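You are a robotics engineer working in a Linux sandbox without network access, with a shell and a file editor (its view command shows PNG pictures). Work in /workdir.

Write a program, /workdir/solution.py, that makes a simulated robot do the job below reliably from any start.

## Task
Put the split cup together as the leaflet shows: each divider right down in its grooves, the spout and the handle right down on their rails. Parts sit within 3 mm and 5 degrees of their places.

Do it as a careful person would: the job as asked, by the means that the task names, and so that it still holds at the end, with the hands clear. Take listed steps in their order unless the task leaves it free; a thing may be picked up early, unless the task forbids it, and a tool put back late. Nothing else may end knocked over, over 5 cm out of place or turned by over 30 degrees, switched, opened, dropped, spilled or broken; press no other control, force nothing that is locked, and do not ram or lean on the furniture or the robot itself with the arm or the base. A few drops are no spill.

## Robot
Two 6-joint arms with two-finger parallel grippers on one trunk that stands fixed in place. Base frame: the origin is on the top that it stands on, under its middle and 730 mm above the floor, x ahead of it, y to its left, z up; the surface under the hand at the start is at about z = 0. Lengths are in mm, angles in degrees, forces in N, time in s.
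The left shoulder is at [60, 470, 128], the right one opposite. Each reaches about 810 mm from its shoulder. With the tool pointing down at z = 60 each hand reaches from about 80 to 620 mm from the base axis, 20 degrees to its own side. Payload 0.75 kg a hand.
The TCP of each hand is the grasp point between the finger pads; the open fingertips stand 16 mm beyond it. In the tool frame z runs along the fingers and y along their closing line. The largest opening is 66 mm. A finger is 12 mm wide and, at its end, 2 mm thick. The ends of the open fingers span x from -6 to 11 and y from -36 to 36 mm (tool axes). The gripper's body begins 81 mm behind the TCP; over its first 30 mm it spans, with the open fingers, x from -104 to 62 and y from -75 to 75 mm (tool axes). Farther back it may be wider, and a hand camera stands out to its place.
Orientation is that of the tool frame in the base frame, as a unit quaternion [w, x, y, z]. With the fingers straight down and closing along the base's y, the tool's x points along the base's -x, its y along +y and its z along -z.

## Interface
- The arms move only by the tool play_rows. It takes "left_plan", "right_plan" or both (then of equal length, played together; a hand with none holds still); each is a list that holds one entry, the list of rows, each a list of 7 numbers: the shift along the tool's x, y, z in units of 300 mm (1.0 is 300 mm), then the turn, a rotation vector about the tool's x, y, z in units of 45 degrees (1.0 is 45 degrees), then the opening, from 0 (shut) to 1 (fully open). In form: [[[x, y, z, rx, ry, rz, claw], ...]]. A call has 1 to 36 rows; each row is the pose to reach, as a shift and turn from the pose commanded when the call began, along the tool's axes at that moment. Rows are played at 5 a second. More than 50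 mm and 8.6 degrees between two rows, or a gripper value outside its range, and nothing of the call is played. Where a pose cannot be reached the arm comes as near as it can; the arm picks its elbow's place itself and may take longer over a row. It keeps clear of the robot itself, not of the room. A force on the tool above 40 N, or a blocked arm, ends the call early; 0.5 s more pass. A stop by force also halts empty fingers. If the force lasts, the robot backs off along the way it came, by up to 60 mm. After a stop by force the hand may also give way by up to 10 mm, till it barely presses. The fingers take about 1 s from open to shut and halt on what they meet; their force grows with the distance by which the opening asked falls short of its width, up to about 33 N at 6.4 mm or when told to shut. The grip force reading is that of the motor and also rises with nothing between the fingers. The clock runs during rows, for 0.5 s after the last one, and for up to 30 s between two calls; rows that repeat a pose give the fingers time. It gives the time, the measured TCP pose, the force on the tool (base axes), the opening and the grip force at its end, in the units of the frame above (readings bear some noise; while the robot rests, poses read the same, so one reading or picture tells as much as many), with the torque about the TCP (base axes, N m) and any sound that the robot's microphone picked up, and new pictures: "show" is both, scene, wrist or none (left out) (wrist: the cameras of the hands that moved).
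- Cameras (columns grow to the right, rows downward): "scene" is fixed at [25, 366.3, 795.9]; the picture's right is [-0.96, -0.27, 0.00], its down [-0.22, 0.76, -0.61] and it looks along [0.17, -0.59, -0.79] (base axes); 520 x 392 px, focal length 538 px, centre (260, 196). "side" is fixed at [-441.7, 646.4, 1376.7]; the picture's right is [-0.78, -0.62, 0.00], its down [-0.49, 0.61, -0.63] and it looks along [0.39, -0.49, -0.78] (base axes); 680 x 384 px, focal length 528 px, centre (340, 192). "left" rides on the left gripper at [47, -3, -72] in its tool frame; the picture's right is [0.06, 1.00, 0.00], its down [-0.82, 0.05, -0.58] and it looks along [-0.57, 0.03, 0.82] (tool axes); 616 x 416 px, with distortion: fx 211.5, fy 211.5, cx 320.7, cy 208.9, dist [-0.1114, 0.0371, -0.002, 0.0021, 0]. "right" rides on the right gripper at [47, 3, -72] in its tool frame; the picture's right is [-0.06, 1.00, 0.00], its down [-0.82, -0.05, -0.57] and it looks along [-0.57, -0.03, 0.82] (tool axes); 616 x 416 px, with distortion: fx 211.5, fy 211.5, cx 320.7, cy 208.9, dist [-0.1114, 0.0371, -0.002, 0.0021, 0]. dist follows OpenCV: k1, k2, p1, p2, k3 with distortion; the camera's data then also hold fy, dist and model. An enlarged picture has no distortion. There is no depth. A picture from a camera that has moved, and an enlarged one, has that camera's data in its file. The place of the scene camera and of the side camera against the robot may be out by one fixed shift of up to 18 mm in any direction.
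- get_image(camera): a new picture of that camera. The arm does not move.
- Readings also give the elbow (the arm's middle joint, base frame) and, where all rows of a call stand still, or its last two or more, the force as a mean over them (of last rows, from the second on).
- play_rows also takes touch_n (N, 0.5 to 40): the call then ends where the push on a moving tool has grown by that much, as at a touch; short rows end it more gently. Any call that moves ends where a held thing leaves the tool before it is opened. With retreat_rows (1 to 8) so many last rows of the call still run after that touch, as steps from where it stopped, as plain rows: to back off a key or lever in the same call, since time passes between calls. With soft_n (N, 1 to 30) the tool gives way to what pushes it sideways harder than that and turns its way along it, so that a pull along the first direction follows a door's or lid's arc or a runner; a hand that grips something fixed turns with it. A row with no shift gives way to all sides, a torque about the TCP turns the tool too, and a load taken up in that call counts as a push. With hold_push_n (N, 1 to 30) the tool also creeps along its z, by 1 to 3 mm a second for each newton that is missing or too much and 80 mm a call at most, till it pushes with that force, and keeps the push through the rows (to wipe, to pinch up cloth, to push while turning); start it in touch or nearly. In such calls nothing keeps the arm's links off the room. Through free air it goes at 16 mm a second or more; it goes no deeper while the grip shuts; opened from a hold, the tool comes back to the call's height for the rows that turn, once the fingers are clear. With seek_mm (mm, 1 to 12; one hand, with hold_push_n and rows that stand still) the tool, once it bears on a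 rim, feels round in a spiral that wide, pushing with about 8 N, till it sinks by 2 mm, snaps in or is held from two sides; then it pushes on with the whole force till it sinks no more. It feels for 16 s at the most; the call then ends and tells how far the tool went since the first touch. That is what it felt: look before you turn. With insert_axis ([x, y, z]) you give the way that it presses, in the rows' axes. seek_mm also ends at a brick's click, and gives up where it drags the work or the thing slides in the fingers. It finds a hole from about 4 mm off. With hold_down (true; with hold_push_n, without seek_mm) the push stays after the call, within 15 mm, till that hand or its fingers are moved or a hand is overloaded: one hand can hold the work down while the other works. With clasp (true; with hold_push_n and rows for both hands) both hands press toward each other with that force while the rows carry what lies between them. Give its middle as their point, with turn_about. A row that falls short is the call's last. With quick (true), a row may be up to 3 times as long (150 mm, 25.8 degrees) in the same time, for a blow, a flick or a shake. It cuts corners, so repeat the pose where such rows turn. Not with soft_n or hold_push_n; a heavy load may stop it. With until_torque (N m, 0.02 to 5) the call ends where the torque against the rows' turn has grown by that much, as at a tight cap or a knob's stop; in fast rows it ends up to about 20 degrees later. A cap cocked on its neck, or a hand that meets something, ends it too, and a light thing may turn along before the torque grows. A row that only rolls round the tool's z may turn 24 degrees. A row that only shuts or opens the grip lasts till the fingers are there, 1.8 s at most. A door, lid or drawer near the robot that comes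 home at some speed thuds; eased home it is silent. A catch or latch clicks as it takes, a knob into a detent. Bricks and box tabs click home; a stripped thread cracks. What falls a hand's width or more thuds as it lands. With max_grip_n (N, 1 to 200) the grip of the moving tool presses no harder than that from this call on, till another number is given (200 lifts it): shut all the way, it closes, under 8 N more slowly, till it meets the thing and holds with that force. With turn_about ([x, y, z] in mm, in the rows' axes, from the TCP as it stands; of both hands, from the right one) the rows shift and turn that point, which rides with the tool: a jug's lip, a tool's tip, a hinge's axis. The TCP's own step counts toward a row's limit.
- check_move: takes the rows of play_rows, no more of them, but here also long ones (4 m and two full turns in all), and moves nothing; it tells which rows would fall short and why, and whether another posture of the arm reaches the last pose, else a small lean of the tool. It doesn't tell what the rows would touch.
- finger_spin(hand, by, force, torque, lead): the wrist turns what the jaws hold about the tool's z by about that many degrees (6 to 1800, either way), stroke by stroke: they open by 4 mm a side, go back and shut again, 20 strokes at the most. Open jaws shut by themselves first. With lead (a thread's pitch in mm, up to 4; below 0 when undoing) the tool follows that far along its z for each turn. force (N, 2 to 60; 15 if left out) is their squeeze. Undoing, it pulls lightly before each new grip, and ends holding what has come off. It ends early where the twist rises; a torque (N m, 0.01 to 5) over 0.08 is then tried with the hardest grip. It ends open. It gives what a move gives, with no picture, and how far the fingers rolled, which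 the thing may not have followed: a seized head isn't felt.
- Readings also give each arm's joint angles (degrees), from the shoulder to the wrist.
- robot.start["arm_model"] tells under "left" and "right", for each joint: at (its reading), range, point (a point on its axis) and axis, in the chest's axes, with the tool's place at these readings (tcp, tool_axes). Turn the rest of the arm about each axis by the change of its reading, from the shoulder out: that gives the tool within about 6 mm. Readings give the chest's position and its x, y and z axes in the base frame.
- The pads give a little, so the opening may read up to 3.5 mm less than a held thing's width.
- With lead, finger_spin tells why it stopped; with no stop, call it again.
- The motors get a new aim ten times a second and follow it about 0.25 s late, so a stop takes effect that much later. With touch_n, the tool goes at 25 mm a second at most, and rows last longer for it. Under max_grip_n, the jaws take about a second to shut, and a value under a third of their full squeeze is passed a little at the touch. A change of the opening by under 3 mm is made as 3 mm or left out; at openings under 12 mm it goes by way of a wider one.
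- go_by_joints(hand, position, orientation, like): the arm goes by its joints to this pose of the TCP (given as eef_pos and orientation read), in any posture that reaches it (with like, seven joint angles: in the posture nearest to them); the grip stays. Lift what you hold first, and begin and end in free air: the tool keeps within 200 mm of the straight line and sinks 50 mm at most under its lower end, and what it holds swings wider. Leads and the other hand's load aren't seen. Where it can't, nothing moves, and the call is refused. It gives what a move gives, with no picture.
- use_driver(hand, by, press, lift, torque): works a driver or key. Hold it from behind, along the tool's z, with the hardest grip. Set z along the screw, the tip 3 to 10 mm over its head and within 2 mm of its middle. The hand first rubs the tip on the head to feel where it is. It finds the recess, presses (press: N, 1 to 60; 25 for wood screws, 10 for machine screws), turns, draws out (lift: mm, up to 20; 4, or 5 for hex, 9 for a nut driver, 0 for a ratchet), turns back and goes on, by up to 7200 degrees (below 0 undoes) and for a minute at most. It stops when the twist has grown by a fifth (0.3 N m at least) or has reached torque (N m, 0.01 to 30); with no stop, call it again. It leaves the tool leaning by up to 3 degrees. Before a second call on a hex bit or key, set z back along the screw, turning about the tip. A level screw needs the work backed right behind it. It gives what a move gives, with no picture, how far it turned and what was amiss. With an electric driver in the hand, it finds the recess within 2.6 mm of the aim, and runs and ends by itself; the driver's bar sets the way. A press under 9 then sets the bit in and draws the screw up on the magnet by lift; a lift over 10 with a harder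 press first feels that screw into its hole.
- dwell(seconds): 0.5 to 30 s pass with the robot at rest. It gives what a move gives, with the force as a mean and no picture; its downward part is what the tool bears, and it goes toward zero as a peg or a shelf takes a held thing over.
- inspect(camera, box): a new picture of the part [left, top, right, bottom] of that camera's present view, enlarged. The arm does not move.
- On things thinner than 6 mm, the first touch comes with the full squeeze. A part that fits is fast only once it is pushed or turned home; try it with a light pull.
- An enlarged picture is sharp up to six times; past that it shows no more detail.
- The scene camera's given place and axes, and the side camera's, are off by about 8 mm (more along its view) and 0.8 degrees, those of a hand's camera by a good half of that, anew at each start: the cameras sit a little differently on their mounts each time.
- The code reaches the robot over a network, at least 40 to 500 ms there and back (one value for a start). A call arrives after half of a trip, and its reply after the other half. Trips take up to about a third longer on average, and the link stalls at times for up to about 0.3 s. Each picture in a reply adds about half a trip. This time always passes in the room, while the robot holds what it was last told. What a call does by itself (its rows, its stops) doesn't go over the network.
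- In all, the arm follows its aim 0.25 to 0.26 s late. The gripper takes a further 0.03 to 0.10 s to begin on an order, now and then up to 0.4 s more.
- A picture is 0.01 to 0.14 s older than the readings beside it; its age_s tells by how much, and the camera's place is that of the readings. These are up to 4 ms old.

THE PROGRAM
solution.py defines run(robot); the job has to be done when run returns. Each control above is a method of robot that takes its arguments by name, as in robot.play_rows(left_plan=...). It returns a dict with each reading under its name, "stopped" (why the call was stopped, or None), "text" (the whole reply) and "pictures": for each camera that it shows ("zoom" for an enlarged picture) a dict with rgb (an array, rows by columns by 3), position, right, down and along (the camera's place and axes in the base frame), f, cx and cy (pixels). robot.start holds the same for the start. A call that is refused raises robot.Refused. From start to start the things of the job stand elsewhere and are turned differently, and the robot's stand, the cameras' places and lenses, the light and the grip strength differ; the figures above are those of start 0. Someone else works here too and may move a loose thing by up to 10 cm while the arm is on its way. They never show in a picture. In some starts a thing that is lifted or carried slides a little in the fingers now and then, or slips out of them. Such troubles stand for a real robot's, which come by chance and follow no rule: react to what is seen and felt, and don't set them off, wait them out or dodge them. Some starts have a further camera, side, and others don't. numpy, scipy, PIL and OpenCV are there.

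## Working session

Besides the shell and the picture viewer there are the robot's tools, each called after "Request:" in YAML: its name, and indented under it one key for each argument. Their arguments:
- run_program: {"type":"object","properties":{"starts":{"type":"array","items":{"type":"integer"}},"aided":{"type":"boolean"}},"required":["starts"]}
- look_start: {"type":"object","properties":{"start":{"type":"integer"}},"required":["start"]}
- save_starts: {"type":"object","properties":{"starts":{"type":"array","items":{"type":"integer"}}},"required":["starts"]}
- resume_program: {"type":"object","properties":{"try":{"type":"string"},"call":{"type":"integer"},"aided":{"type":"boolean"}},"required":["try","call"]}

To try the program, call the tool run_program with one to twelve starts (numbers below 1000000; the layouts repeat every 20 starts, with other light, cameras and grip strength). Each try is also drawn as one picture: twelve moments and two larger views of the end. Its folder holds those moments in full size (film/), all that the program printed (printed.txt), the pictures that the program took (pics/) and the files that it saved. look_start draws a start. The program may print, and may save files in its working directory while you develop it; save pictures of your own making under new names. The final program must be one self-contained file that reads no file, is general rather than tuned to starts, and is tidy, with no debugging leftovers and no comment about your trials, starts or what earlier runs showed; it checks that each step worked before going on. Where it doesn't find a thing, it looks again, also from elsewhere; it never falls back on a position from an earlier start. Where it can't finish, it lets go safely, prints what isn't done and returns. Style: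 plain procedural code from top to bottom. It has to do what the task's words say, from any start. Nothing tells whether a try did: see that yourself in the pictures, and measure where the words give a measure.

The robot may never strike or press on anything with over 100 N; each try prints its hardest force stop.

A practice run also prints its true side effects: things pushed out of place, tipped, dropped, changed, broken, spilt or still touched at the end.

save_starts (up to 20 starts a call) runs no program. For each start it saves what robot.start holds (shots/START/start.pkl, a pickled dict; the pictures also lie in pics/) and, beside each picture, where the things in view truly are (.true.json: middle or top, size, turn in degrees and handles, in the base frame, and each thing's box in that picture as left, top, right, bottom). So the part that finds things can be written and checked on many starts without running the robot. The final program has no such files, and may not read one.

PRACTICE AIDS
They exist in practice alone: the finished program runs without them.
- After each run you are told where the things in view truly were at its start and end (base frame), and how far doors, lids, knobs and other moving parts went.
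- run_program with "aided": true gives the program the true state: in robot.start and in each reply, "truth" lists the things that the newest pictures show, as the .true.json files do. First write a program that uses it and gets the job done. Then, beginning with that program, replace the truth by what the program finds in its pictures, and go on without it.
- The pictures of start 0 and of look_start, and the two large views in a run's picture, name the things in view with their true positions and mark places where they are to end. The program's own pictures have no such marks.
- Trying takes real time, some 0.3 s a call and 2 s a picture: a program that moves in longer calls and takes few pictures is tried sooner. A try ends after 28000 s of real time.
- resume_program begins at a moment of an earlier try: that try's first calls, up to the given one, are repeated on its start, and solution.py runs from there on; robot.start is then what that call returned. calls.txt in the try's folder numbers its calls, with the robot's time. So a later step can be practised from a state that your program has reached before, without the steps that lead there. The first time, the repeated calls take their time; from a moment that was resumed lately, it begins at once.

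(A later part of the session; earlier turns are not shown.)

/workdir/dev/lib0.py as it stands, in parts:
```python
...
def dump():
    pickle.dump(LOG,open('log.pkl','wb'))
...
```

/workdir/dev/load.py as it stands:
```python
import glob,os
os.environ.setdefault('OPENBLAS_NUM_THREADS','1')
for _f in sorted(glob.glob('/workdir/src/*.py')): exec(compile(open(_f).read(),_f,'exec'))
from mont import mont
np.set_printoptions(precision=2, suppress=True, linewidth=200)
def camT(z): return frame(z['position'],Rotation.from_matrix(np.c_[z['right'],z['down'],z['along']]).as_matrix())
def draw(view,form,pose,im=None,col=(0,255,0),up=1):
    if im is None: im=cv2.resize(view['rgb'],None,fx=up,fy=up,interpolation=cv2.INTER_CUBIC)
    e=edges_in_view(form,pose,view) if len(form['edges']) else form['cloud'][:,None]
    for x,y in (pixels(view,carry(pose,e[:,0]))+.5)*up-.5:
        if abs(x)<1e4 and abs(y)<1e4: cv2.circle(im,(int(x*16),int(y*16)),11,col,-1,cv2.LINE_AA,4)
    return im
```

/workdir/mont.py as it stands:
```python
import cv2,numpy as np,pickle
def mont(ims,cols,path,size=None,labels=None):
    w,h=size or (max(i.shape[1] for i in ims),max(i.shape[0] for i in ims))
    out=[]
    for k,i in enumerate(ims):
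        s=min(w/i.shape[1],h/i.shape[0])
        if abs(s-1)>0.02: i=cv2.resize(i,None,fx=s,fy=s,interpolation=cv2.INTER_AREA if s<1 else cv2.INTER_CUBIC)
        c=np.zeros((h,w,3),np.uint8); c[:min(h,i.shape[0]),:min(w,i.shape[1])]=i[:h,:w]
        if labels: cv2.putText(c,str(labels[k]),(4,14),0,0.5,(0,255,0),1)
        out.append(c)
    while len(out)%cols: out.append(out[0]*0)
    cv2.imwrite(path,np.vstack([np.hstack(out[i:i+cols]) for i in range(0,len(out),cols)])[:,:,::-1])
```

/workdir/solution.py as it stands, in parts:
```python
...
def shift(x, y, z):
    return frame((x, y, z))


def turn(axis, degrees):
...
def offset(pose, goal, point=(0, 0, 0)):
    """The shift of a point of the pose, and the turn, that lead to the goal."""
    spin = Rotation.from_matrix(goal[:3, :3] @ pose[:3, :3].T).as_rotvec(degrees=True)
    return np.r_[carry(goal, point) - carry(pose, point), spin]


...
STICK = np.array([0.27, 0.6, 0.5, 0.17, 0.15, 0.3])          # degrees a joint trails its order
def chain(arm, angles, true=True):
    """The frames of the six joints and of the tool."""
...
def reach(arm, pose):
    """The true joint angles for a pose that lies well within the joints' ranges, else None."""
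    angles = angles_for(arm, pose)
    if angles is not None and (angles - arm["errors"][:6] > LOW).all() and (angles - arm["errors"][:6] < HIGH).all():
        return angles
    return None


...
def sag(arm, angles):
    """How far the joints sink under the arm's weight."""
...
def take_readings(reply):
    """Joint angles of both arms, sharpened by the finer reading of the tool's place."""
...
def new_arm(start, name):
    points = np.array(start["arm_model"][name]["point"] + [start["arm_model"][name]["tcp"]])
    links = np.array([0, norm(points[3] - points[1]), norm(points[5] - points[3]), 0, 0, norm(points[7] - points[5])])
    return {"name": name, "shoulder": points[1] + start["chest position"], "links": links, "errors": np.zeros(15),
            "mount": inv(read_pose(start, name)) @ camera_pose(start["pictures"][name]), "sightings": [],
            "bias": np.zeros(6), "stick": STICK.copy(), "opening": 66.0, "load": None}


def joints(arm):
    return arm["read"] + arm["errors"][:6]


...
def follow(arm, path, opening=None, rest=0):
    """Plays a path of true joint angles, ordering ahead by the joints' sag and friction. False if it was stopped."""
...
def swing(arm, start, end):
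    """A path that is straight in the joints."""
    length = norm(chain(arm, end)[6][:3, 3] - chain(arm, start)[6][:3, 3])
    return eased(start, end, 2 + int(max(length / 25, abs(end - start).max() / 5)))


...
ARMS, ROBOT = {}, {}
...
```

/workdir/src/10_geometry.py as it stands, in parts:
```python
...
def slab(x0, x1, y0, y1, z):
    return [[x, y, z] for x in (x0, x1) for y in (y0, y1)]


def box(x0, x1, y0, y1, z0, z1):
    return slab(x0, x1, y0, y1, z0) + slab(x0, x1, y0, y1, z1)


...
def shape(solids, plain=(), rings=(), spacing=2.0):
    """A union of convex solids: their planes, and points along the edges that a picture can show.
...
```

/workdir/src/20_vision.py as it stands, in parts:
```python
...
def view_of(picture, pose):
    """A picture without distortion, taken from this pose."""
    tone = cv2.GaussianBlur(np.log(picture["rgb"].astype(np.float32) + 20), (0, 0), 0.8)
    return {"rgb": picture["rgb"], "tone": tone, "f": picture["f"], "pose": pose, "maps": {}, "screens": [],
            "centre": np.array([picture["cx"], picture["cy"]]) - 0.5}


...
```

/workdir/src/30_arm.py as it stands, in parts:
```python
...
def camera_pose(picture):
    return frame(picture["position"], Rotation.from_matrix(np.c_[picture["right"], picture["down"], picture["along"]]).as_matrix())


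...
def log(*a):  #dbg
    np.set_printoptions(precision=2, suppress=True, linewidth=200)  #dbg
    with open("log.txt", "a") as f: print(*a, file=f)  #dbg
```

View /workdir/v/a.png

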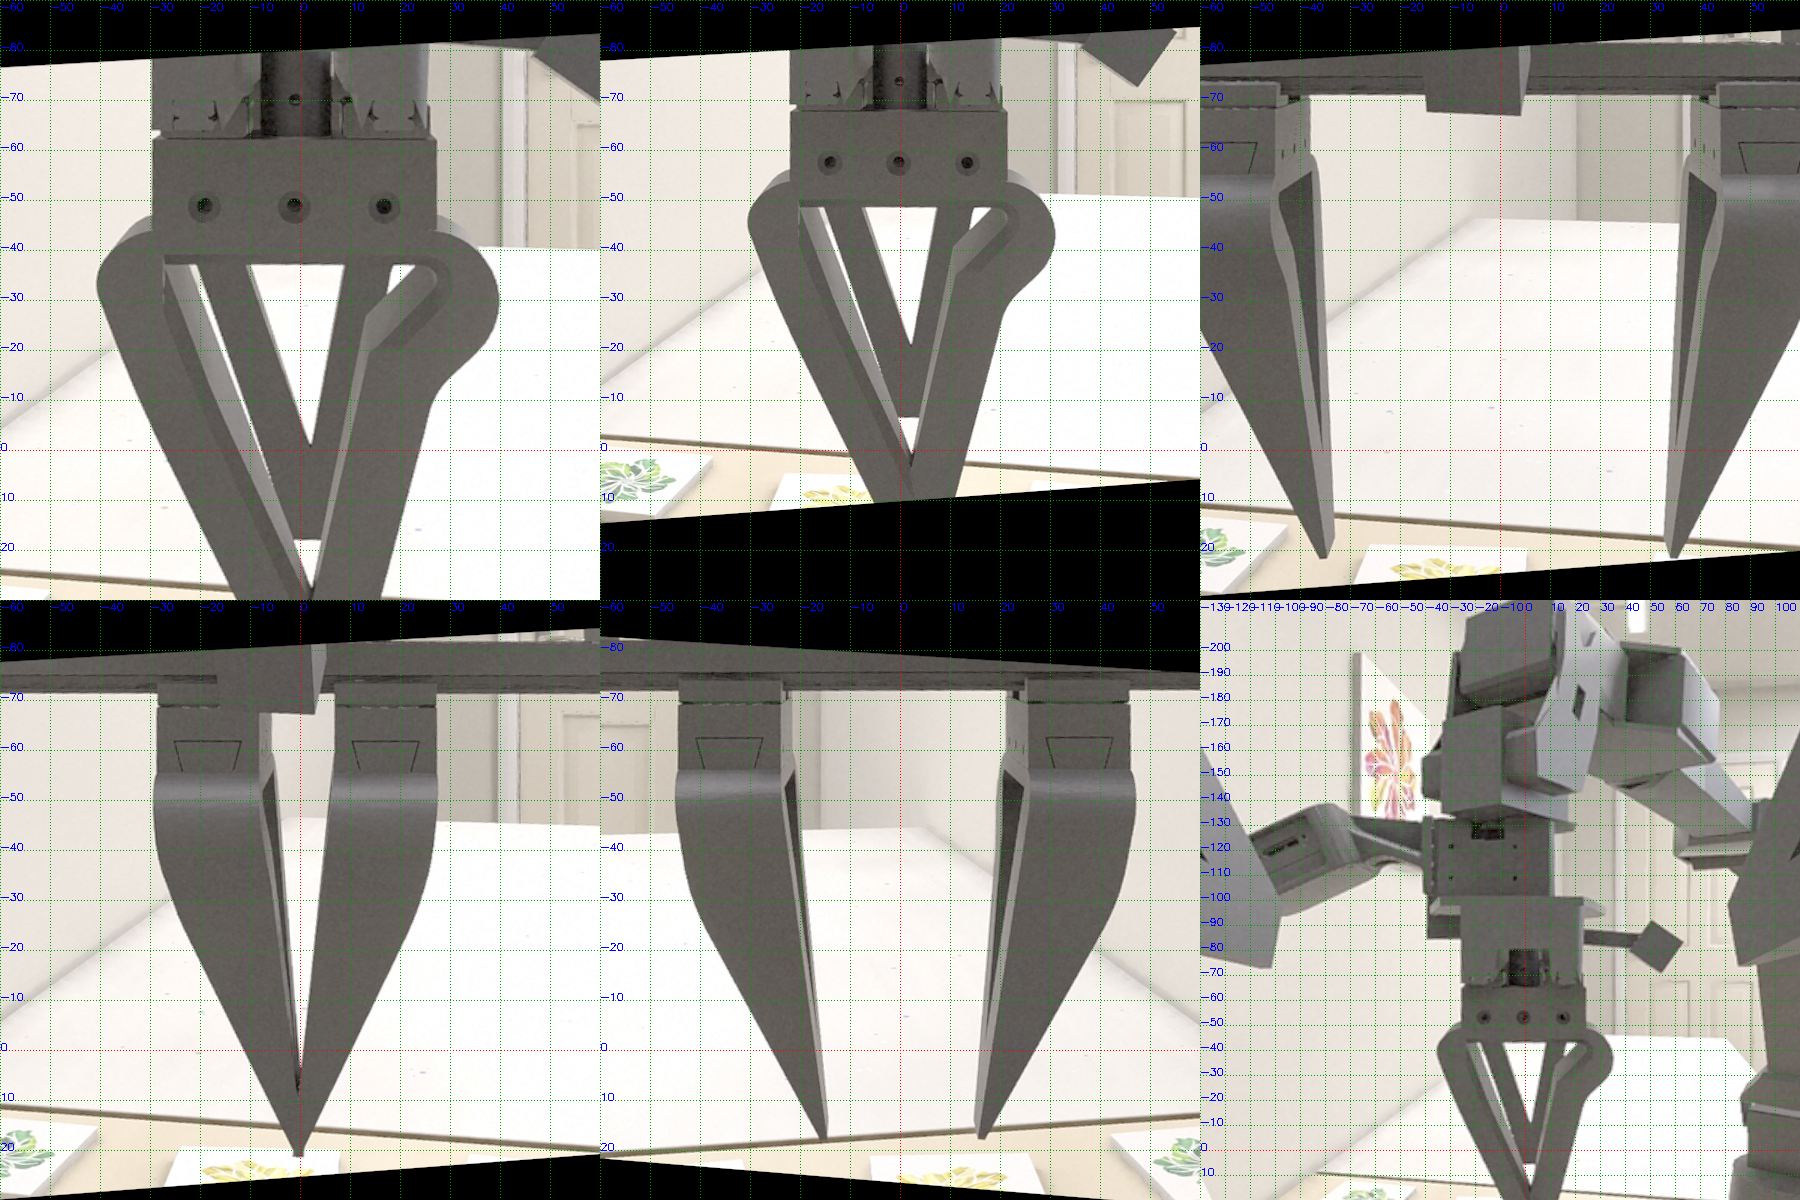

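```bash
cd /workdir
cat > t.py <<'E'
exec(open('dev/load.py').read())
M,P,A=pickle.load(open('runs/005_start14/log.pkl','rb'))
for i in range(12,62):
    a,b=M[i-1],M[i]
    print(i,'dord',b[2]-a[2],'dread',b[3]-a[3],'slack',b[2]-b[3]+b[5])
ims=[pickle.load(open(f'shots/{s}/start.pkl','rb'))['pictures']['scene']['rgb'] for s in range(20)]
mont(ims,5,'v/a.png',size=(390,294),labels=list(range(20)))
E
python t.py
```

```text
12 dord [-0.62  0.35  0.33  0.49  0.    0.22] dread [ 0.12  0.47  0.28 -0.1   0.2   0.1 ] slack [-0.4   0.54  0.29  0.34  0.09  0.28]
13 dord [-0.19 -1.2  -0.91  0.29 -0.   -0.64] dread [-0.43  0.05  0.01  0.59 -0.06 -0.3 ] slack [-0.16 -0.71 -0.63  0.04  0.15 -0.07]
14 dord [-0.18 -1.11 -0.    0.44 -1.24 -1.3 ] dread [ 0.01 -0.82 -0.28  0.21 -0.73 -0.9 ] slack [-0.35 -1.02 -0.35  0.26 -0.35 -0.47]
15 dord [-0.04 -0.21  1.02  0.13 -0.3  -0.23] dread [-0.19 -0.52  0.59  0.2  -0.7  -0.6 ] slack [-0.2  -0.71  0.08  0.19  0.05 -0.11]
16 dord [ 0.    0.    0.   -0.    0.18  0.41] dread [-0.01 -0.01 -0.01 -0.1   0.09  0.2 ] slack [-0.19 -0.7   0.09  0.29  0.14  0.1 ]
17 dord [-0.04  1.33  0.39 -0.01 -0.55  0.13] dread [-0.05  0.01  0.3   0.12 -0.4   0.2 ] slack [-0.18  0.62  0.19  0.17 -0.01  0.03]
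18 dord [ 0.    0.01  0.38 -0.39 -0.34 -0.34] dread [ 0.    0.05  0.83 -0.1  -0.75  0.  ] slack [-0.18  0.57 -0.27 -0.13  0.4  -0.31]
19 dord [ 0.    0.01 -0.31 -0.   -0.12  0.  ] dread [-0.03  0.09 -0.13 -0.01  0.18 -0.1 ] slack [-0.15  0.49 -0.45 -0.11  0.1  -0.21]
20 dord [ 0.48 -0.    0.83  0.   -0.53  0.48] dread [ 0.03  0.04  0.51 -0.29 -0.81  0.2 ] slack [ 0.3   0.45 -0.14  0.18  0.38  0.07]
21 dord [ 0.   -1.28  0.3   0.26 -0.33  0.06] dread [ 0.09 -0.13  0.13  0.3   0.04  0.1 ] slack [ 0.21 -0.71  0.04  0.14  0.01  0.03]
22 dord [-0.48  1.32  0.42 -0.37 -0.37  0.  ] dread [-0.15 -0.04  0.58 -0.02 -0.64 -0.1 ] slack [-0.12  0.66 -0.12 -0.22  0.28  0.13]
23 dord [ 0.9  -1.87 -1.46  0.84  1.4   0.23] dread [ 0.56 -0.61 -0.8   0.22  1.5   0.3 ] slack [ 0.21 -0.6  -0.78  0.4   0.18  0.06]
24 dord [ 0.    1.43 -0.46 -0.04  0.26  0.  ] dread [-0.02  0.09 -0.64  0.19  0.37  0.  ] slack [ 0.23  0.73 -0.6   0.17  0.06  0.06]
25 dord [ 0.    0.13  0.   -0.39 -0.13  0.  ] dread [-0.    0.19 -0.28 -0.1   0.08  0.  ] slack [ 0.24  0.67 -0.33 -0.11 -0.14  0.06]
26 dord [ 0.    0.    0.51  0.37 -0.02  0.  ] dread [ 0.02  0.11  0.01  0.01 -0.05  0.1 ] slack [ 0.22  0.57  0.18  0.25 -0.11 -0.04]
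27 dord [ 0.    0.   -0.17 -0.4   0.29  0.12] dread [-0.01  0.03 -0.   -0.2  -0.01  0.  ] slack [0.23 0.54 0.01 0.05 0.19 0.08]
28 dord [ 0.    0.   -0.05  0.41  0.04  0.  ] dread [ 0.07  0.01  0.02 -0.01  0.11  0.1 ] slack [ 0.16  0.53 -0.06  0.47  0.12 -0.02]
29 dord [-0.72  1.14 -2.36 -0.16  1.65 -0.93] dread [-0.59  1.23 -1.92  0.5   1.52 -0.9 ] slack [ 0.03  0.46 -0.5  -0.19  0.25 -0.05]
30 dord [ 0.42  0.   -0.36 -0.26  0.44  0.23] dread [ 0.04  0.03 -0.17 -0.18  0.21  0.  ] slack [ 0.42  0.43 -0.69 -0.27  0.48  0.19]
31 dord [ 0.01  0.   -0.14 -0.1   0.15  0.  ] dread [ 0.01  0.03 -0.12  0.    0.17  0.  ] slack [ 0.42  0.4  -0.71 -0.37  0.45  0.19]
32 dord [ 0.    0.   -0.1   0.    0.08 -0.01] dread [ 0.02 -0.01 -0.2   0.01  0.2   0.  ] slack [ 0.39  0.41 -0.6  -0.38  0.34  0.18]
33 dord [ 0.   -2.31  2.91 -0.48 -2.33  0.33] dread [ 0.16 -0.87  1.81 -0.81 -1.81  0.2 ] slack [ 0.23 -1.04  0.5  -0.04 -0.19  0.31]
34 dord [ 0.   -0.41  0.67 -0.31 -0.51  0.45] dread [ 0.02 -0.32  0.47 -0.09 -0.42  0.3 ] slack [ 0.21 -1.14  0.7  -0.25 -0.28  0.46]
35 dord [ 0.   -0.2   0.34 -0.14 -0.2   0.2 ] dread [-0.03 -0.23  0.41 -0.11 -0.17  0.4 ] slack [ 0.25 -1.11  0.63 -0.28 -0.3   0.26]
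36 dord [ 0.   -0.06  0.18  0.   -0.05 -0.52] dread [ 0.02 -0.4   0.83 -0.29 -0.48 -0.1 ] slack [ 0.23 -0.78 -0.03  0.01  0.12 -0.17]
37 dord [ 0.    1.45 -0.79  0.21  0.32  0.  ] dread [ 0.2   0.05 -0.06 -0.2   0.21  0.1 ] slack [ 0.03  0.62 -0.75  0.42  0.23 -0.27]
38 dord [-0.27  0.    0.   -0.04 -0.34  0.  ] dread [-0.    0.18 -0.48 -0.01  0.15  0.  ] slack [-0.24  0.45 -0.27  0.38 -0.25 -0.27]
39 dord [-0.02  0.    0.75  0.06  0.07  0.05] dread [-0.01  0.02  0.15  0.2  -0.17  0.  ] slack [-0.25  0.43  0.33  0.24 -0.01 -0.22]
40 dord [-0.05 -0.   -0.    0.25 -0.   -0.12] dread [-0.02 -0.    0.3   0.29 -0.18  0.  ] slack [-0.29  0.43  0.03  0.2   0.17 -0.34]
41 dord [ 0.04 -0.    0.4  -0.44 -0.37  0.16] dread [ 0.01 -0.    0.26 -0.09 -0.15  0.  ] slack [-0.26  0.43  0.17 -0.15 -0.05 -0.18]
42 dord [ 0.   -0.    0.28  0.   -0.38  0.49] dread [-0.02  0.01  0.55 -0.2  -0.76  0.3 ] slack [-0.24  0.42 -0.1   0.06  0.33  0.02]
43 dord [ 0.   -0.   -0.    0.3  -0.   -0.39] dread [-0.   -0.01  0.06  0.2  -0.03  0.  ] slack [-0.23  0.43 -0.17  0.16  0.36 -0.37]
44 dord [ 0.    0.06  0.53 -0.38 -0.62  0.07] dread [ 0.01  0.02  0.   -0.1  -0.11  0.  ] slack [-0.25  0.47  0.36 -0.12 -0.16 -0.3 ]
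45 dord [ 0.    0.02  0.35  0.   -0.49  0.07] dread [-0.04 -0.02  0.19  0.02 -0.26  0.  ] slack [-0.2   0.51  0.52 -0.14 -0.38 -0.22]
46 dord [ 0.    0.02  0.57 -0.04 -0.55  0.39] dread [-0.    0.04  0.87 -0.   -0.84  0.  ] slack [-0.2   0.49  0.22 -0.17 -0.09  0.16]
47 dord [ 0.    0.44 -4.1   1.02  3.66 -0.66] dread [ 0.01  0.19 -2.79  0.2   3.11  0.  ] slack [-0.2   0.74 -1.09  0.65  0.46 -0.5 ]
48 dord [ 0.    0.54 -0.97  0.22  0.8  -0.04] dread [-0.03  0.58 -1.28  0.49  1.13 -0.1 ] slack [-0.18  0.72 -0.79  0.37  0.13 -0.43]
49 dord [ 0.    0.16 -0.31  0.   -0.   -0.13] dread [-0.02  0.35 -0.54  0.09  0.15 -0.1 ] slack [-0.16  0.54 -0.56  0.28 -0.02 -0.46]
50 dord [-0.31 -2.07  1.66  1.01  0.   -0.7 ] dread [ 0.04 -0.69  0.77  0.72 -0.04 -0.5 ] slack [-0.5  -0.86  0.33  0.57  0.03 -0.66]
51 dord [-0.03  0.    0.13  0.12  0.   -0.2 ] dread [-0.16 -0.14  0.23  0.37 -0.03 -0.6 ] slack [-0.37 -0.72  0.22  0.3   0.06 -0.26]
52 dord [-0.21  0.    0.   -0.47  0.    0.53] dread [-0.34 -0.01  0.04 -0.07 -0.01  0.2 ] slack [-0.25 -0.71  0.19 -0.09  0.07  0.06]
53 dord [ 0.84  2.56 -2.73 -1.53  1.38  0.85] dread [ 0.33  0.9  -1.3  -1.42  0.8   0.7 ] slack [ 0.26  0.96 -1.24 -0.18  0.65  0.22]
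54 dord [ 0.    0.35 -0.52 -0.    0.44  0.02] dread [ 0.11  0.61 -1.01 -0.2   0.93  0.  ] slack [ 0.15  0.7  -0.75  0.02  0.16  0.24]
55 dord [ 0.   -0.   -0.17 -0.   -0.    0.13] dread [-0.01  0.2  -0.49 -0.    0.31  0.  ] slack [ 0.17  0.5  -0.43  0.03 -0.15  0.37]
56 dord [ 0.   -1.48  1.35  0.36 -0.6   0.03] dread [ 0.06 -0.    0.73  0.22 -0.78  0.2 ] slack [ 0.1  -0.97  0.19  0.16  0.03  0.2 ]
57 dord [-0.41 -0.    0.36 -0.57 -0.3   0.1 ] dread [-0.04 -0.13  0.39 -0.51 -0.54  0.3 ] slack [-0.28 -0.85  0.16  0.11  0.27 -0.01]
58 dord [ 0.   -0.01  0.35  0.45 -0.29 -0.49] dread [-0.02 -0.01  0.02  0.39  0.03  0.  ] slack [-0.25 -0.86  0.49  0.17 -0.04 -0.5 ]
59 dord [ 0.    0.    0.38 -0.36 -0.37  0.07] dread [ 0.04 -0.06  0.8  -0.49 -0.58  0.  ] slack [-0.29 -0.8   0.07  0.29  0.16 -0.42]
60 dord [ 0.    1.59  0.31  0.25 -0.35  0.54] dread [-0.03 -0.02  0.44  0.08 -0.34  0.3 ] slack [-0.26  0.81 -0.07  0.46  0.15 -0.19]
61 dord [ 0.    0.01  0.27  0.02 -0.35 -0.43] dread [ 0.01  0.13  0.21  0.4  -0.51 -0.3 ] slack [-0.26  0.69 -0.01  0.07  0.31 -0.32]
```

View /workdir/v/a.png

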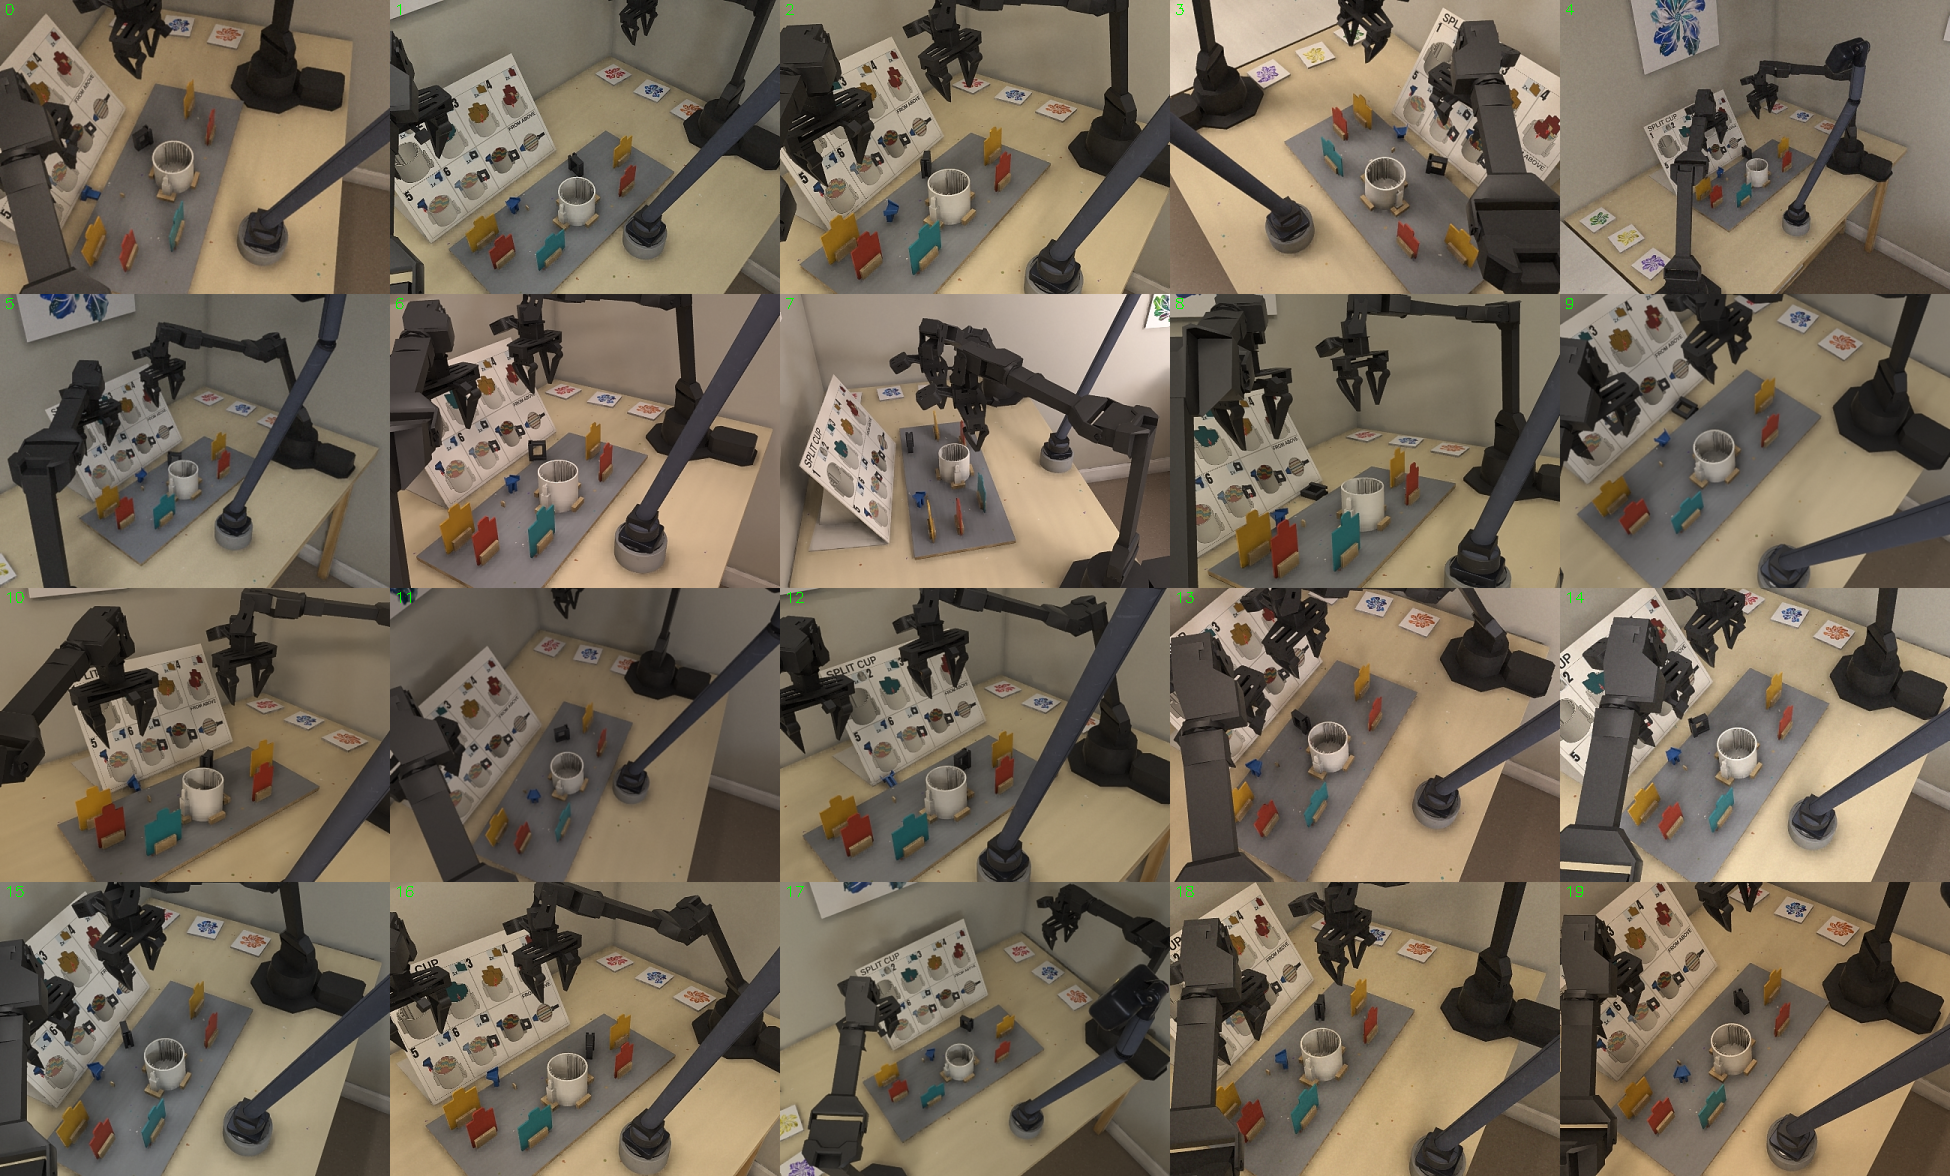

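```bash
cd /workdir && grep -A3 -m12 dwell runs/005_start14/log.txt | head -14; grep -m14 -A6 'settle' runs/005_start14/log.txt | head -40; cat dev/e3.py | tail -22
```

```text
dwell [220.56 -50.95 201.64] [-68.06  33.71  56.02 -10.72  70.42  22.1 ] [-3.2  9.  -2.2]
dwell [220.66 -50.95 201.64] [-68.05  33.71  56.02 -10.71  70.41  22.1 ] [-3.6  8.7 -2.3]
dwell [220.75 -51.03 201.74] [-68.04  33.71  56.   -10.71  70.4   22.1 ] [-3.6  7.6 -2.2]
dwell [220.35 -49.11 196.19] [-67.83  34.04  56.32 -11.21  70.85  22.2 ] [-0.4  0.2  1.7]
dwell [220.36 -49.02 195.98] [-67.83  34.05  56.34 -11.21  70.86  22.2 ] [-0.7 -0.5  2.1]
dwell [220.34 -48.98 195.67] [-67.8   34.05  56.4  -11.3   70.82  22.2 ] [-0.7 -0.6  1.4]
dwell [219.95 -48.86 190.69] [-67.86  34.43  56.61 -11.22  70.8   22.3 ] [-0.5  1.3  1.7]
dwell [219.86 -48.81 190.45] [-67.86  34.45  56.61 -11.22  70.83  22.3 ] [-1.1  2.   1.3]
dwell [219.73 -48.82 190.16] [-67.89  34.47  56.62 -11.19  70.83  22.4 ] [-0.7  2.7  0.8]
settle True 3 [ 0.08 -0.11 -0.6   0.1  -0.08 -0.06]
   down [-0.33  0.25 -1.02  0.13  0.14  0.11]
   down [ 0.06 -0.07  1.92  0.04  0.   -0.02]
--
dwell [220.24 -50.32 201.65] [ 63.2   14.93  83.15  11.99  63.16 -30.5 ] [-4.1 -6.2 -3.8]
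settle True 3 [ 0.08 -0.11 -0.6   0.1  -0.08 -0.06]
   down [-0.33  0.25 -1.02  0.13  0.14  0.11]
   down [ 0.06 -0.07  1.92  0.04  0.   -0.02]
   down [ 0.62 -0.17  0.16 -0.09 -0.1  -0.05]
   down [ 0.76  1.38  0.71  0.24 -0.19 -0.04]
   down [-1.14 -0.09 -1.5   0.1   0.12 -0.03]
   down [ 0.11  0.48 -0.93  0.19  0.09 -0.08]
settle True 6 [ 0.17  0.25 -0.28  0.05 -0.29  0.07]
settle True 4 [ 0.08  0.36 -0.39  0.05  0.2   0.01]
settle False 8 [-1.86 -0.97  1.77 -0.1   0.03 -0.12]
   down [-1.39 -1.32  1.18 -0.16 -0.09 -0.16]
   down [-1.04 -0.12  1.74  0.09 -0.08 -0.01]
   down [-1.79 -0.6   0.15 -0.    0.1  -0.01]
   down [-1.7  -0.04 -1.87  0.11  0.04 -0.04]
   down [-1.56  0.34 -3.15  0.18  0.09 -0.04]
   down [-1.61 -0.06 -0.14  0.1   0.06 -0.19]
settle True 3 [-0.13 -0.04  0.68 -0.05  0.13  0.25]
settle True 3 [ 0.01 -0.14 -1.04  0.04  0.02 -0.03]
settle True 3 [ 0.26  0.17 -0.19 -0.08 -0.16 -0.13]
   down [-1.7  -0.19  1.7  -0.12  0.14 -0.15]
   down [ 0.28  1.5   0.05  0.32 -0.11  0.07]
   down [-1.17  0.66 -1.66  0.14  0.24  0.1 ]
   down [ 0.91  0.4   0.01  0.16 -0.28 -0.05]
   down [ 0.74 -0.13  0.33  0.05 -0.11  0.2 ]
   down [-1.51  0.34  0.57  0.04  0.2  -0.16]
settle False 8 [-1.25  0.41 -1.53  0.24  0.22 -0.08]
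settle True 2 [-0.25 -0.03  0.09  0.08 -0.08 -0.19]
settle False 8 [-0.31  0.23 -1.05  0.09  0.02 -0.16]
   down [ 0.71  1.25 -1.37  0.26 -0.16 -0.13]
   down [0.38 0.26 0.88 0.09 0.09 0.46]
   down [-1.47 -0.31  0.23 -0.05  0.31 -0.1 ]
   down [-1.2   0.66 -1.46  0.14  0.14 -0.26]
   down [-0.96  0.66 -0.87  0.09  0.11 -0.3 ]
   down [-1.25  0.46 -0.96  0.1   0.17 -0.3 ]
settle False 8 [-0.35  1.17 -0.87  0.28  0.11  0.03]
settle True 3 [-0.08  0.31  0.52 -0.05  0.14  0.37]
settle True 3 [-0.15 -0.12  0.16 -0.14  0.1   0.08]
   down [ 0.19 -0.15 -0.05 -0.04 -0.    0.13]
   down [-0.46 -0.05 -0.6   0.19  0.1  -0.03]
   down [-0.16  0.49 -1.82  0.35  0.1  -0.23]
            if not okik(h,p,R): continue
            j=ik(h,p,R)
            body=np.array([[x,y,z] for x,y,z in[(-104,75,-81),(-104,-75,-81),(62,75,-81),(62,-75,-81),(0,36,16),(0,-36,16)]])@R.T+p
            if body[:,2].min()<145 or j[5]<25 or abs(j[4])>60 or body[:,0].max()>cup[0]+190 or body[:,0].min()<70: continue
            try: goto(h,p,R,safe=0)
            except robot.Refused: continue
            n+=1; z=zoom(h,cup+[0,0,55],78,'cal'); z['cmd']=(p,R)
            if n%4==0:
                for k in range(2):
                    p=p+rng.uniform(-12,12,3); R=R@Rot.from_rotvec(rng.uniform(-3,3,3),degrees=True).as_matrix()
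                    if not okik(h,p,R): break
                    move(h,p,R,hold=2); z=zoom(h,cup+[0,0,55],78,'cal2'); z['cmd']=(p,R)
        R=rx(-s*25)@rz(-s*90)@DOWN; p=cup+[0,0,190]
        goto(h,p,R,safe=0)
        for ax in range(3):
            for d in [1]*8+[-1]*16+[1]*8:
                p=p+np.eye(3)[ax]*d*(1.5 if ax==2 else 1); r=move(h,p,R); LOG.append(('step',dict(h=h,cmd=(p,R),r=brief(r))))
        for ax in range(3):
            for d in [1]*5+[-1]*10+[1]*5:
                R=R@Rot.from_rotvec(np.eye(3)[ax]*d*.5,degrees=True).as_matrix(); r=move(h,p,R); LOG.append(('step',dict(h=h,cmd=(p,R),r=brief(r))))
        goto(h,[250,s*400,300],DOWN,safe=0)
    dump()
```

```bash
cd /workdir && cat > dev/e5.py <<'E'
def order(a,orders):
    back=inv(chain(a,a['order'],False)[6])
    rows=[[*(offset(np.eye(4),back@chain(a,o,False)[6])/[300,300,300,45,45,45]).tolist(),1.0] for o in orders]
    r=ROBOT['is'].play_rows(**{a['name']+'_plan':[rows]}); take_readings(r); a['order']=orders[-1]
    return r
def run(robot):
    ROBOT['is']=robot; rng=np.random.default_rng(1); D={}
    for n in('left','right'): ARMS[n]=new_arm(robot.start,n)
    take_readings(robot.start)
    for a in ARMS.values(): a['order']=a['read']-sag(a,a['read'])
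    DOWN=turn('y',180)
    a=ARMS['right']; follow(a,swing(a,joints(a),reach(a,shift(250,-400,300)@DOWN)),rest=2)
    a=ARMS['left']; follow(a,swing(a,joints(a),reach(a,shift(220,0,200)@turn('x',-20)@turn('z',-90)@DOWN)),rest=2)
    def rec(tag): D.setdefault(tag,[]).append((a['order'].copy(),a['read'].copy(),sag(a,a['read']),a['force']))
    for k in range(6): order(a,[a['order']]); rec('zero')
    def dither(amp):
        o=a['order']; order(a,[o+amp*STICK*s*f for f in(2.5,1.8,1.3,.9,.6,.3) for s in(1,1,-1,-1)]+[o]*2)
    for k in range(5): dither((-1)**k); rec('dither')
    for j,st,n in((2,.1,12),(4,.05,12),(1,.1,14),(0,.05,12),(3,.05,10)):
        dither(1); rec(f'ramp{j}')
        for d in [1]*n+[-1]*(2*n-4)+[1]*3:
            order(a,[a['order']+np.eye(6)[j]*st*d]); rec(f'ramp{j}')
    for k in range(3):
        dither(1); rec('shoulder'); o=a['order']
        order(a,[o+np.eye(6)[1]*s for s in(.6,1,1.4,1.8)]); rec('shoulder')
        for i in range(3): order(a,[a['order']]); rec('shoulder')
        order(a,[o])
    pickle.dump((D,ARMS),open('log.pkl','wb'))
E
cat src/*.py dev/e5.py > solution.py
```

```text
(no output)
```

Request:
run_program:
  starts: [14]

```text
start 14: the program ran to its end; ended at 252 s after 211 calls; force stops 0; side effects: none; picture: runs/006_start14/film.png
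truly, at the start (base frame, mm): narrow divider middle [170.0, -185.0, 58.0], turned -90.0 degrees; medium divider middle [316.0, 160.0, 58.0], turned -90.0 degrees; wide divider middle [170.0, 85.0, 58.0], turned -90.0 degrees; medium divider middle [246.0, -260.0, 58.0], turned -90.0 degrees; narrow divider middle [245.0, 160.0, 58.0], turned -90.0 degrees; cup handle middle [351.0, -77.0, 37.0], turned -118.0 degrees; pouring spout middle [354.0, 25.0, 31.0], turned -15.0 degrees; split cup middle [220.0, -50.0, 51.0], turned -90.0 degrees; cup parts board middle [240.0, -50.0, 18.0], turned -90.0 degrees; split cup leaflet middle [518.0, -24.0, 133.0], turned -89.0 degrees
truly, at the end (base frame, mm): narrow divider middle [170.0, -185.0, 58.0], turned -90.0 degrees; medium divider middle [316.0, 160.0, 58.0], turned -90.0 degrees; wide divider middle [170.0, 85.0, 58.0], turned -90.0 degrees; medium divider middle [246.0, -260.0, 58.0], turned -90.0 degrees; narrow divider middle [245.0, 160.0, 58.0], turned -90.0 degrees; cup handle middle [351.0, -77.0, 37.0], turned -118.0 degrees; pouring spout middle [354.0, 25.0, 31.0], turned -15.0 degrees; split cup middle [220.0, -50.0, 51.0], turned -90.0 degrees; cup parts board middle [240.0, -50.0, 18.0], turned -90.0 degrees; split cup leaflet middle [518.0, -24.0, 133.0], turned -89.0 degrees; orange poured coaster middle [225.0, -590.0, 4.0], turned -93.0 degrees; blue poured coaster middle [385.0, -600.0, 4.0], turned -84.0 degrees
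```

```bash
cd /workdir; cat > t.py <<'E'
exec(open('dev/load.py').read())
D,A=pickle.load(open('runs/006_start14/log.pkl','rb'))
for t in('zero','dither','shoulder'):
    print(t)
    for o,r,s,f in D[t]: print('  slack',o-r+s,'read',r-D[t][0][1])
ims=[]
for j in range(5):
    d=D[f'ramp{j}']; o=np.array([x[0] for x in d]); r=np.array([x[1] for x in d]); o-=o[0]; r-=r[0]
    im=np.full((400,600,3),255,np.uint8); sc=150/abs(o).max()
    P=lambda y:np.c_[np.linspace(10,590,len(y)),200-y*sc].astype(np.int32)
    cols=[(255,0,0),(0,160,0),(0,0,255),(200,160,0),(200,0,200),(0,180,180)]
    for k in range(6): cv2.polylines(im,[P(r[:,k])],False,cols[k],2 if k==j else 1,cv2.LINE_AA)
    cv2.polylines(im,[P(o[:,j])],False,(0,0,0),1); cv2.putText(im,f'j{j} max {abs(o).max():.2f}',(10,390),0,.6,(0,0,0)); ims.append(im)
mont(ims,3,'v/a.png')
E
python t.py
```

```text
zero
  slack [-0.06 -0.75  0.51  0.02 -0.3   0.29] read [0. 0. 0. 0. 0. 0.]
  slack [-0.05 -0.74  0.51  0.02 -0.3   0.29] read [-0.01 -0.01 -0.   -0.    0.    0.  ]
  slack [-0.05 -0.74  0.5   0.02 -0.31  0.29] read [-0.01 -0.02  0.01 -0.    0.02  0.  ]
  slack [-0.05 -0.72  0.5   0.03 -0.32  0.29] read [-0.01 -0.03  0.01 -0.01  0.02  0.  ]
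  slack [-0.05 -0.72  0.5   0.03 -0.32  0.29] read [-0.01 -0.04  0.   -0.01  0.02  0.  ]
  slack [-0.04 -0.71  0.5   0.03 -0.32  0.19] read [-0.02 -0.04  0.01 -0.01  0.02  0.1 ]
dither
  slack [ 0.04  0.25 -0.12  0.22  0.18 -0.21] read [0. 0. 0. 0. 0. 0.]
  slack [-0.1  -0.14 -0.01  0.21 -0.11 -0.31] read [ 0.14  0.4  -0.12  0.02  0.29  0.1 ]
  slack [-0.03 -0.16  0.27  0.03 -0.42 -0.11] read [ 0.07  0.41 -0.4   0.19  0.6  -0.1 ]
  slack [-0.06 -0.29  0.17  0.02 -0.25  0.09] read [ 0.1   0.55 -0.3   0.2   0.43 -0.3 ]
  slack [-0.01 -0.02 -0.08 -0.06 -0.   -0.11] read [ 0.05  0.28 -0.04  0.28  0.18 -0.1 ]
shoulder
  slack [-0.08 -0.15  0.39  0.19 -0.36 -0.11] read [0. 0. 0. 0. 0. 0.]
  slack [-0.01  0.42  0.19  0.17 -0.29 -0.11] read [-0.06  1.24  0.2   0.01 -0.08  0.  ]
  slack [-0.01  0.42  0.19  0.17 -0.29 -0.11] read [-0.06  1.25  0.2   0.01 -0.08  0.  ]
  slack [-0.01  0.41  0.18  0.17 -0.29 -0.11] read [-0.06  1.26  0.2   0.01 -0.08  0.  ]
  slack [-0.02  0.4   0.19  0.17 -0.28 -0.11] read [-0.05  1.26  0.2   0.02 -0.08  0.  ]
  slack [-0.13 -0.11  0.28  0.26 -0.28 -0.11] read [ 0.06 -0.04  0.11 -0.08 -0.07  0.  ]
  slack [-0.09  0.3   0.21  0.08 -0.16 -0.11] read [ 0.02  1.37  0.18  0.11 -0.2   0.  ]
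  slack [-0.09  0.29  0.21  0.08 -0.16 -0.11] read [ 0.02  1.38  0.18  0.11 -0.2   0.  ]
  slack [-0.09  0.26  0.24  0.08 -0.2  -0.11] read [ 0.02  1.41  0.15  0.11 -0.17  0.  ]
  slack [-0.09  0.25  0.25  0.08 -0.19 -0.11] read [ 0.01  1.41  0.14  0.11 -0.18  0.  ]
  slack [ 0.07 -0.35  0.16  0.16 -0.08  0.09] read [-0.14  0.2   0.23  0.02 -0.28 -0.2 ]
  slack [ 0.1   0.62  0.18  0.18 -0.09 -0.01] read [-0.18  1.05  0.21  0.01 -0.27 -0.1 ]
  slack [ 0.1   0.61  0.16  0.17 -0.1  -0.01] read [-0.17  1.06  0.23  0.01 -0.26 -0.1 ]
  slack [ 0.09  0.58  0.2   0.17 -0.17 -0.01] read [-0.17  1.08  0.19  0.01 -0.2  -0.1 ]
  slack [ 0.09  0.57  0.19  0.17 -0.17 -0.01] read [-0.17  1.09  0.2   0.01 -0.2  -0.1 ]
```

View /workdir/v/a.png

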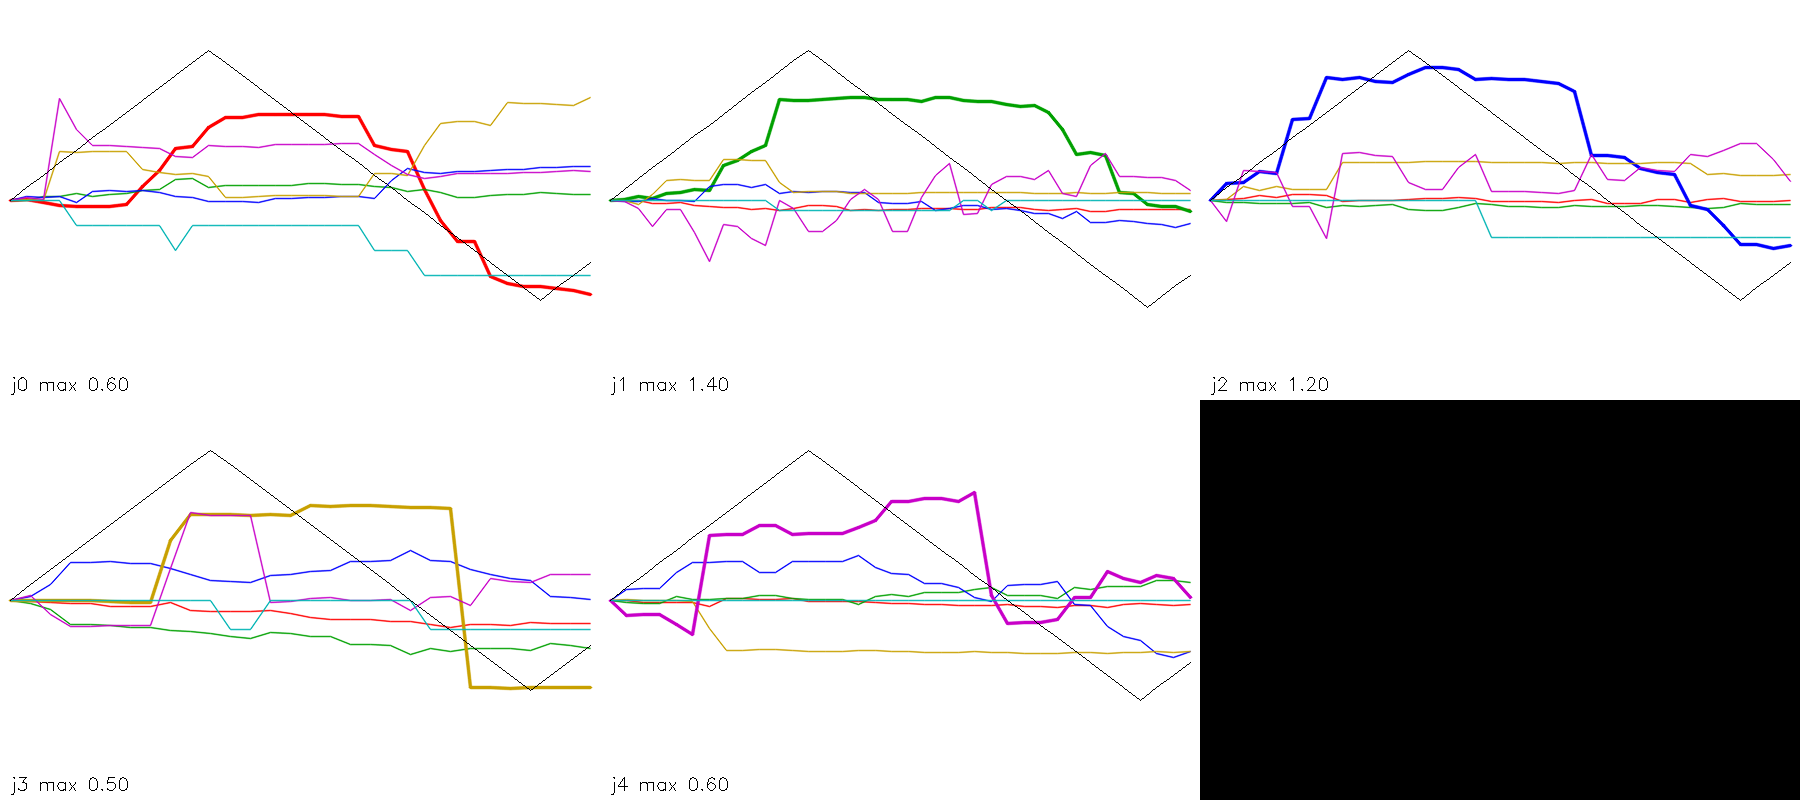

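```bash
cd /workdir
cat > t.py <<'E'
exec(open('dev/load.py').read())
import json
leaf=shape([slab(0,3,-210,210,0)+slab(185,188,-210,210,265)],spacing=8)
pole=shape([box(-45,45,-45,45,0,70),slab(-25,25,-22,22,70)+slab(-230,-180,-22,22,500)],spacing=8)
board=shape([box(-105,145,-280,280,-11,0)],spacing=8)
ims=[]
for s,c in((7,'scene'),(1,'scene'),(4,'scene'),(17,'scene'),(3,'scene'),(0,'side')):
    d=pickle.load(open(f'shots/{s}/start.pkl','rb')); p=d['pictures'][c]; v=view_of(p,camera_pose(p))
    th={t['name']:t for f in glob.glob(f'shots/{s}/pics/*.true.json') for t in json.load(open(f))['things']}
    l=th['split cup leaflet']; print(l['size'],l['centre'],l['yaw'])
    im=draw(v,leaf,shift(*l['centre'][:2],0)@turn('z',l['yaw']+90)@shift(-96.5,0,0),up=1.3)
    draw(v,pole,np.eye(4),im,up=1.3); draw(v,board,shift(*th['split cup']['centre'][:2],11),im,up=1.3); ims.append(im)
mont(ims,3,'v/a.png',size=(676,510))
E
python t.py
```

```text
[420.0, 193.0, 265.0] [598.0, 2.0, 133.0] -95.0
[420.0, 193.0, 265.0] [461.0, 140.0, 133.0] -89.0
[420.0, 193.0, 265.0] [550.0, -42.0, 133.0] -92.0Traceback (most recent call last):
  File "/workdir/t.py", line 10, in <module>
    l=th['split cup leaflet']; print(l['size'],l['centre'],l['yaw'])
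      ~~^^^^^^^^^^^^^^^^^^^^^
KeyError: 'split cup leaflet'
```

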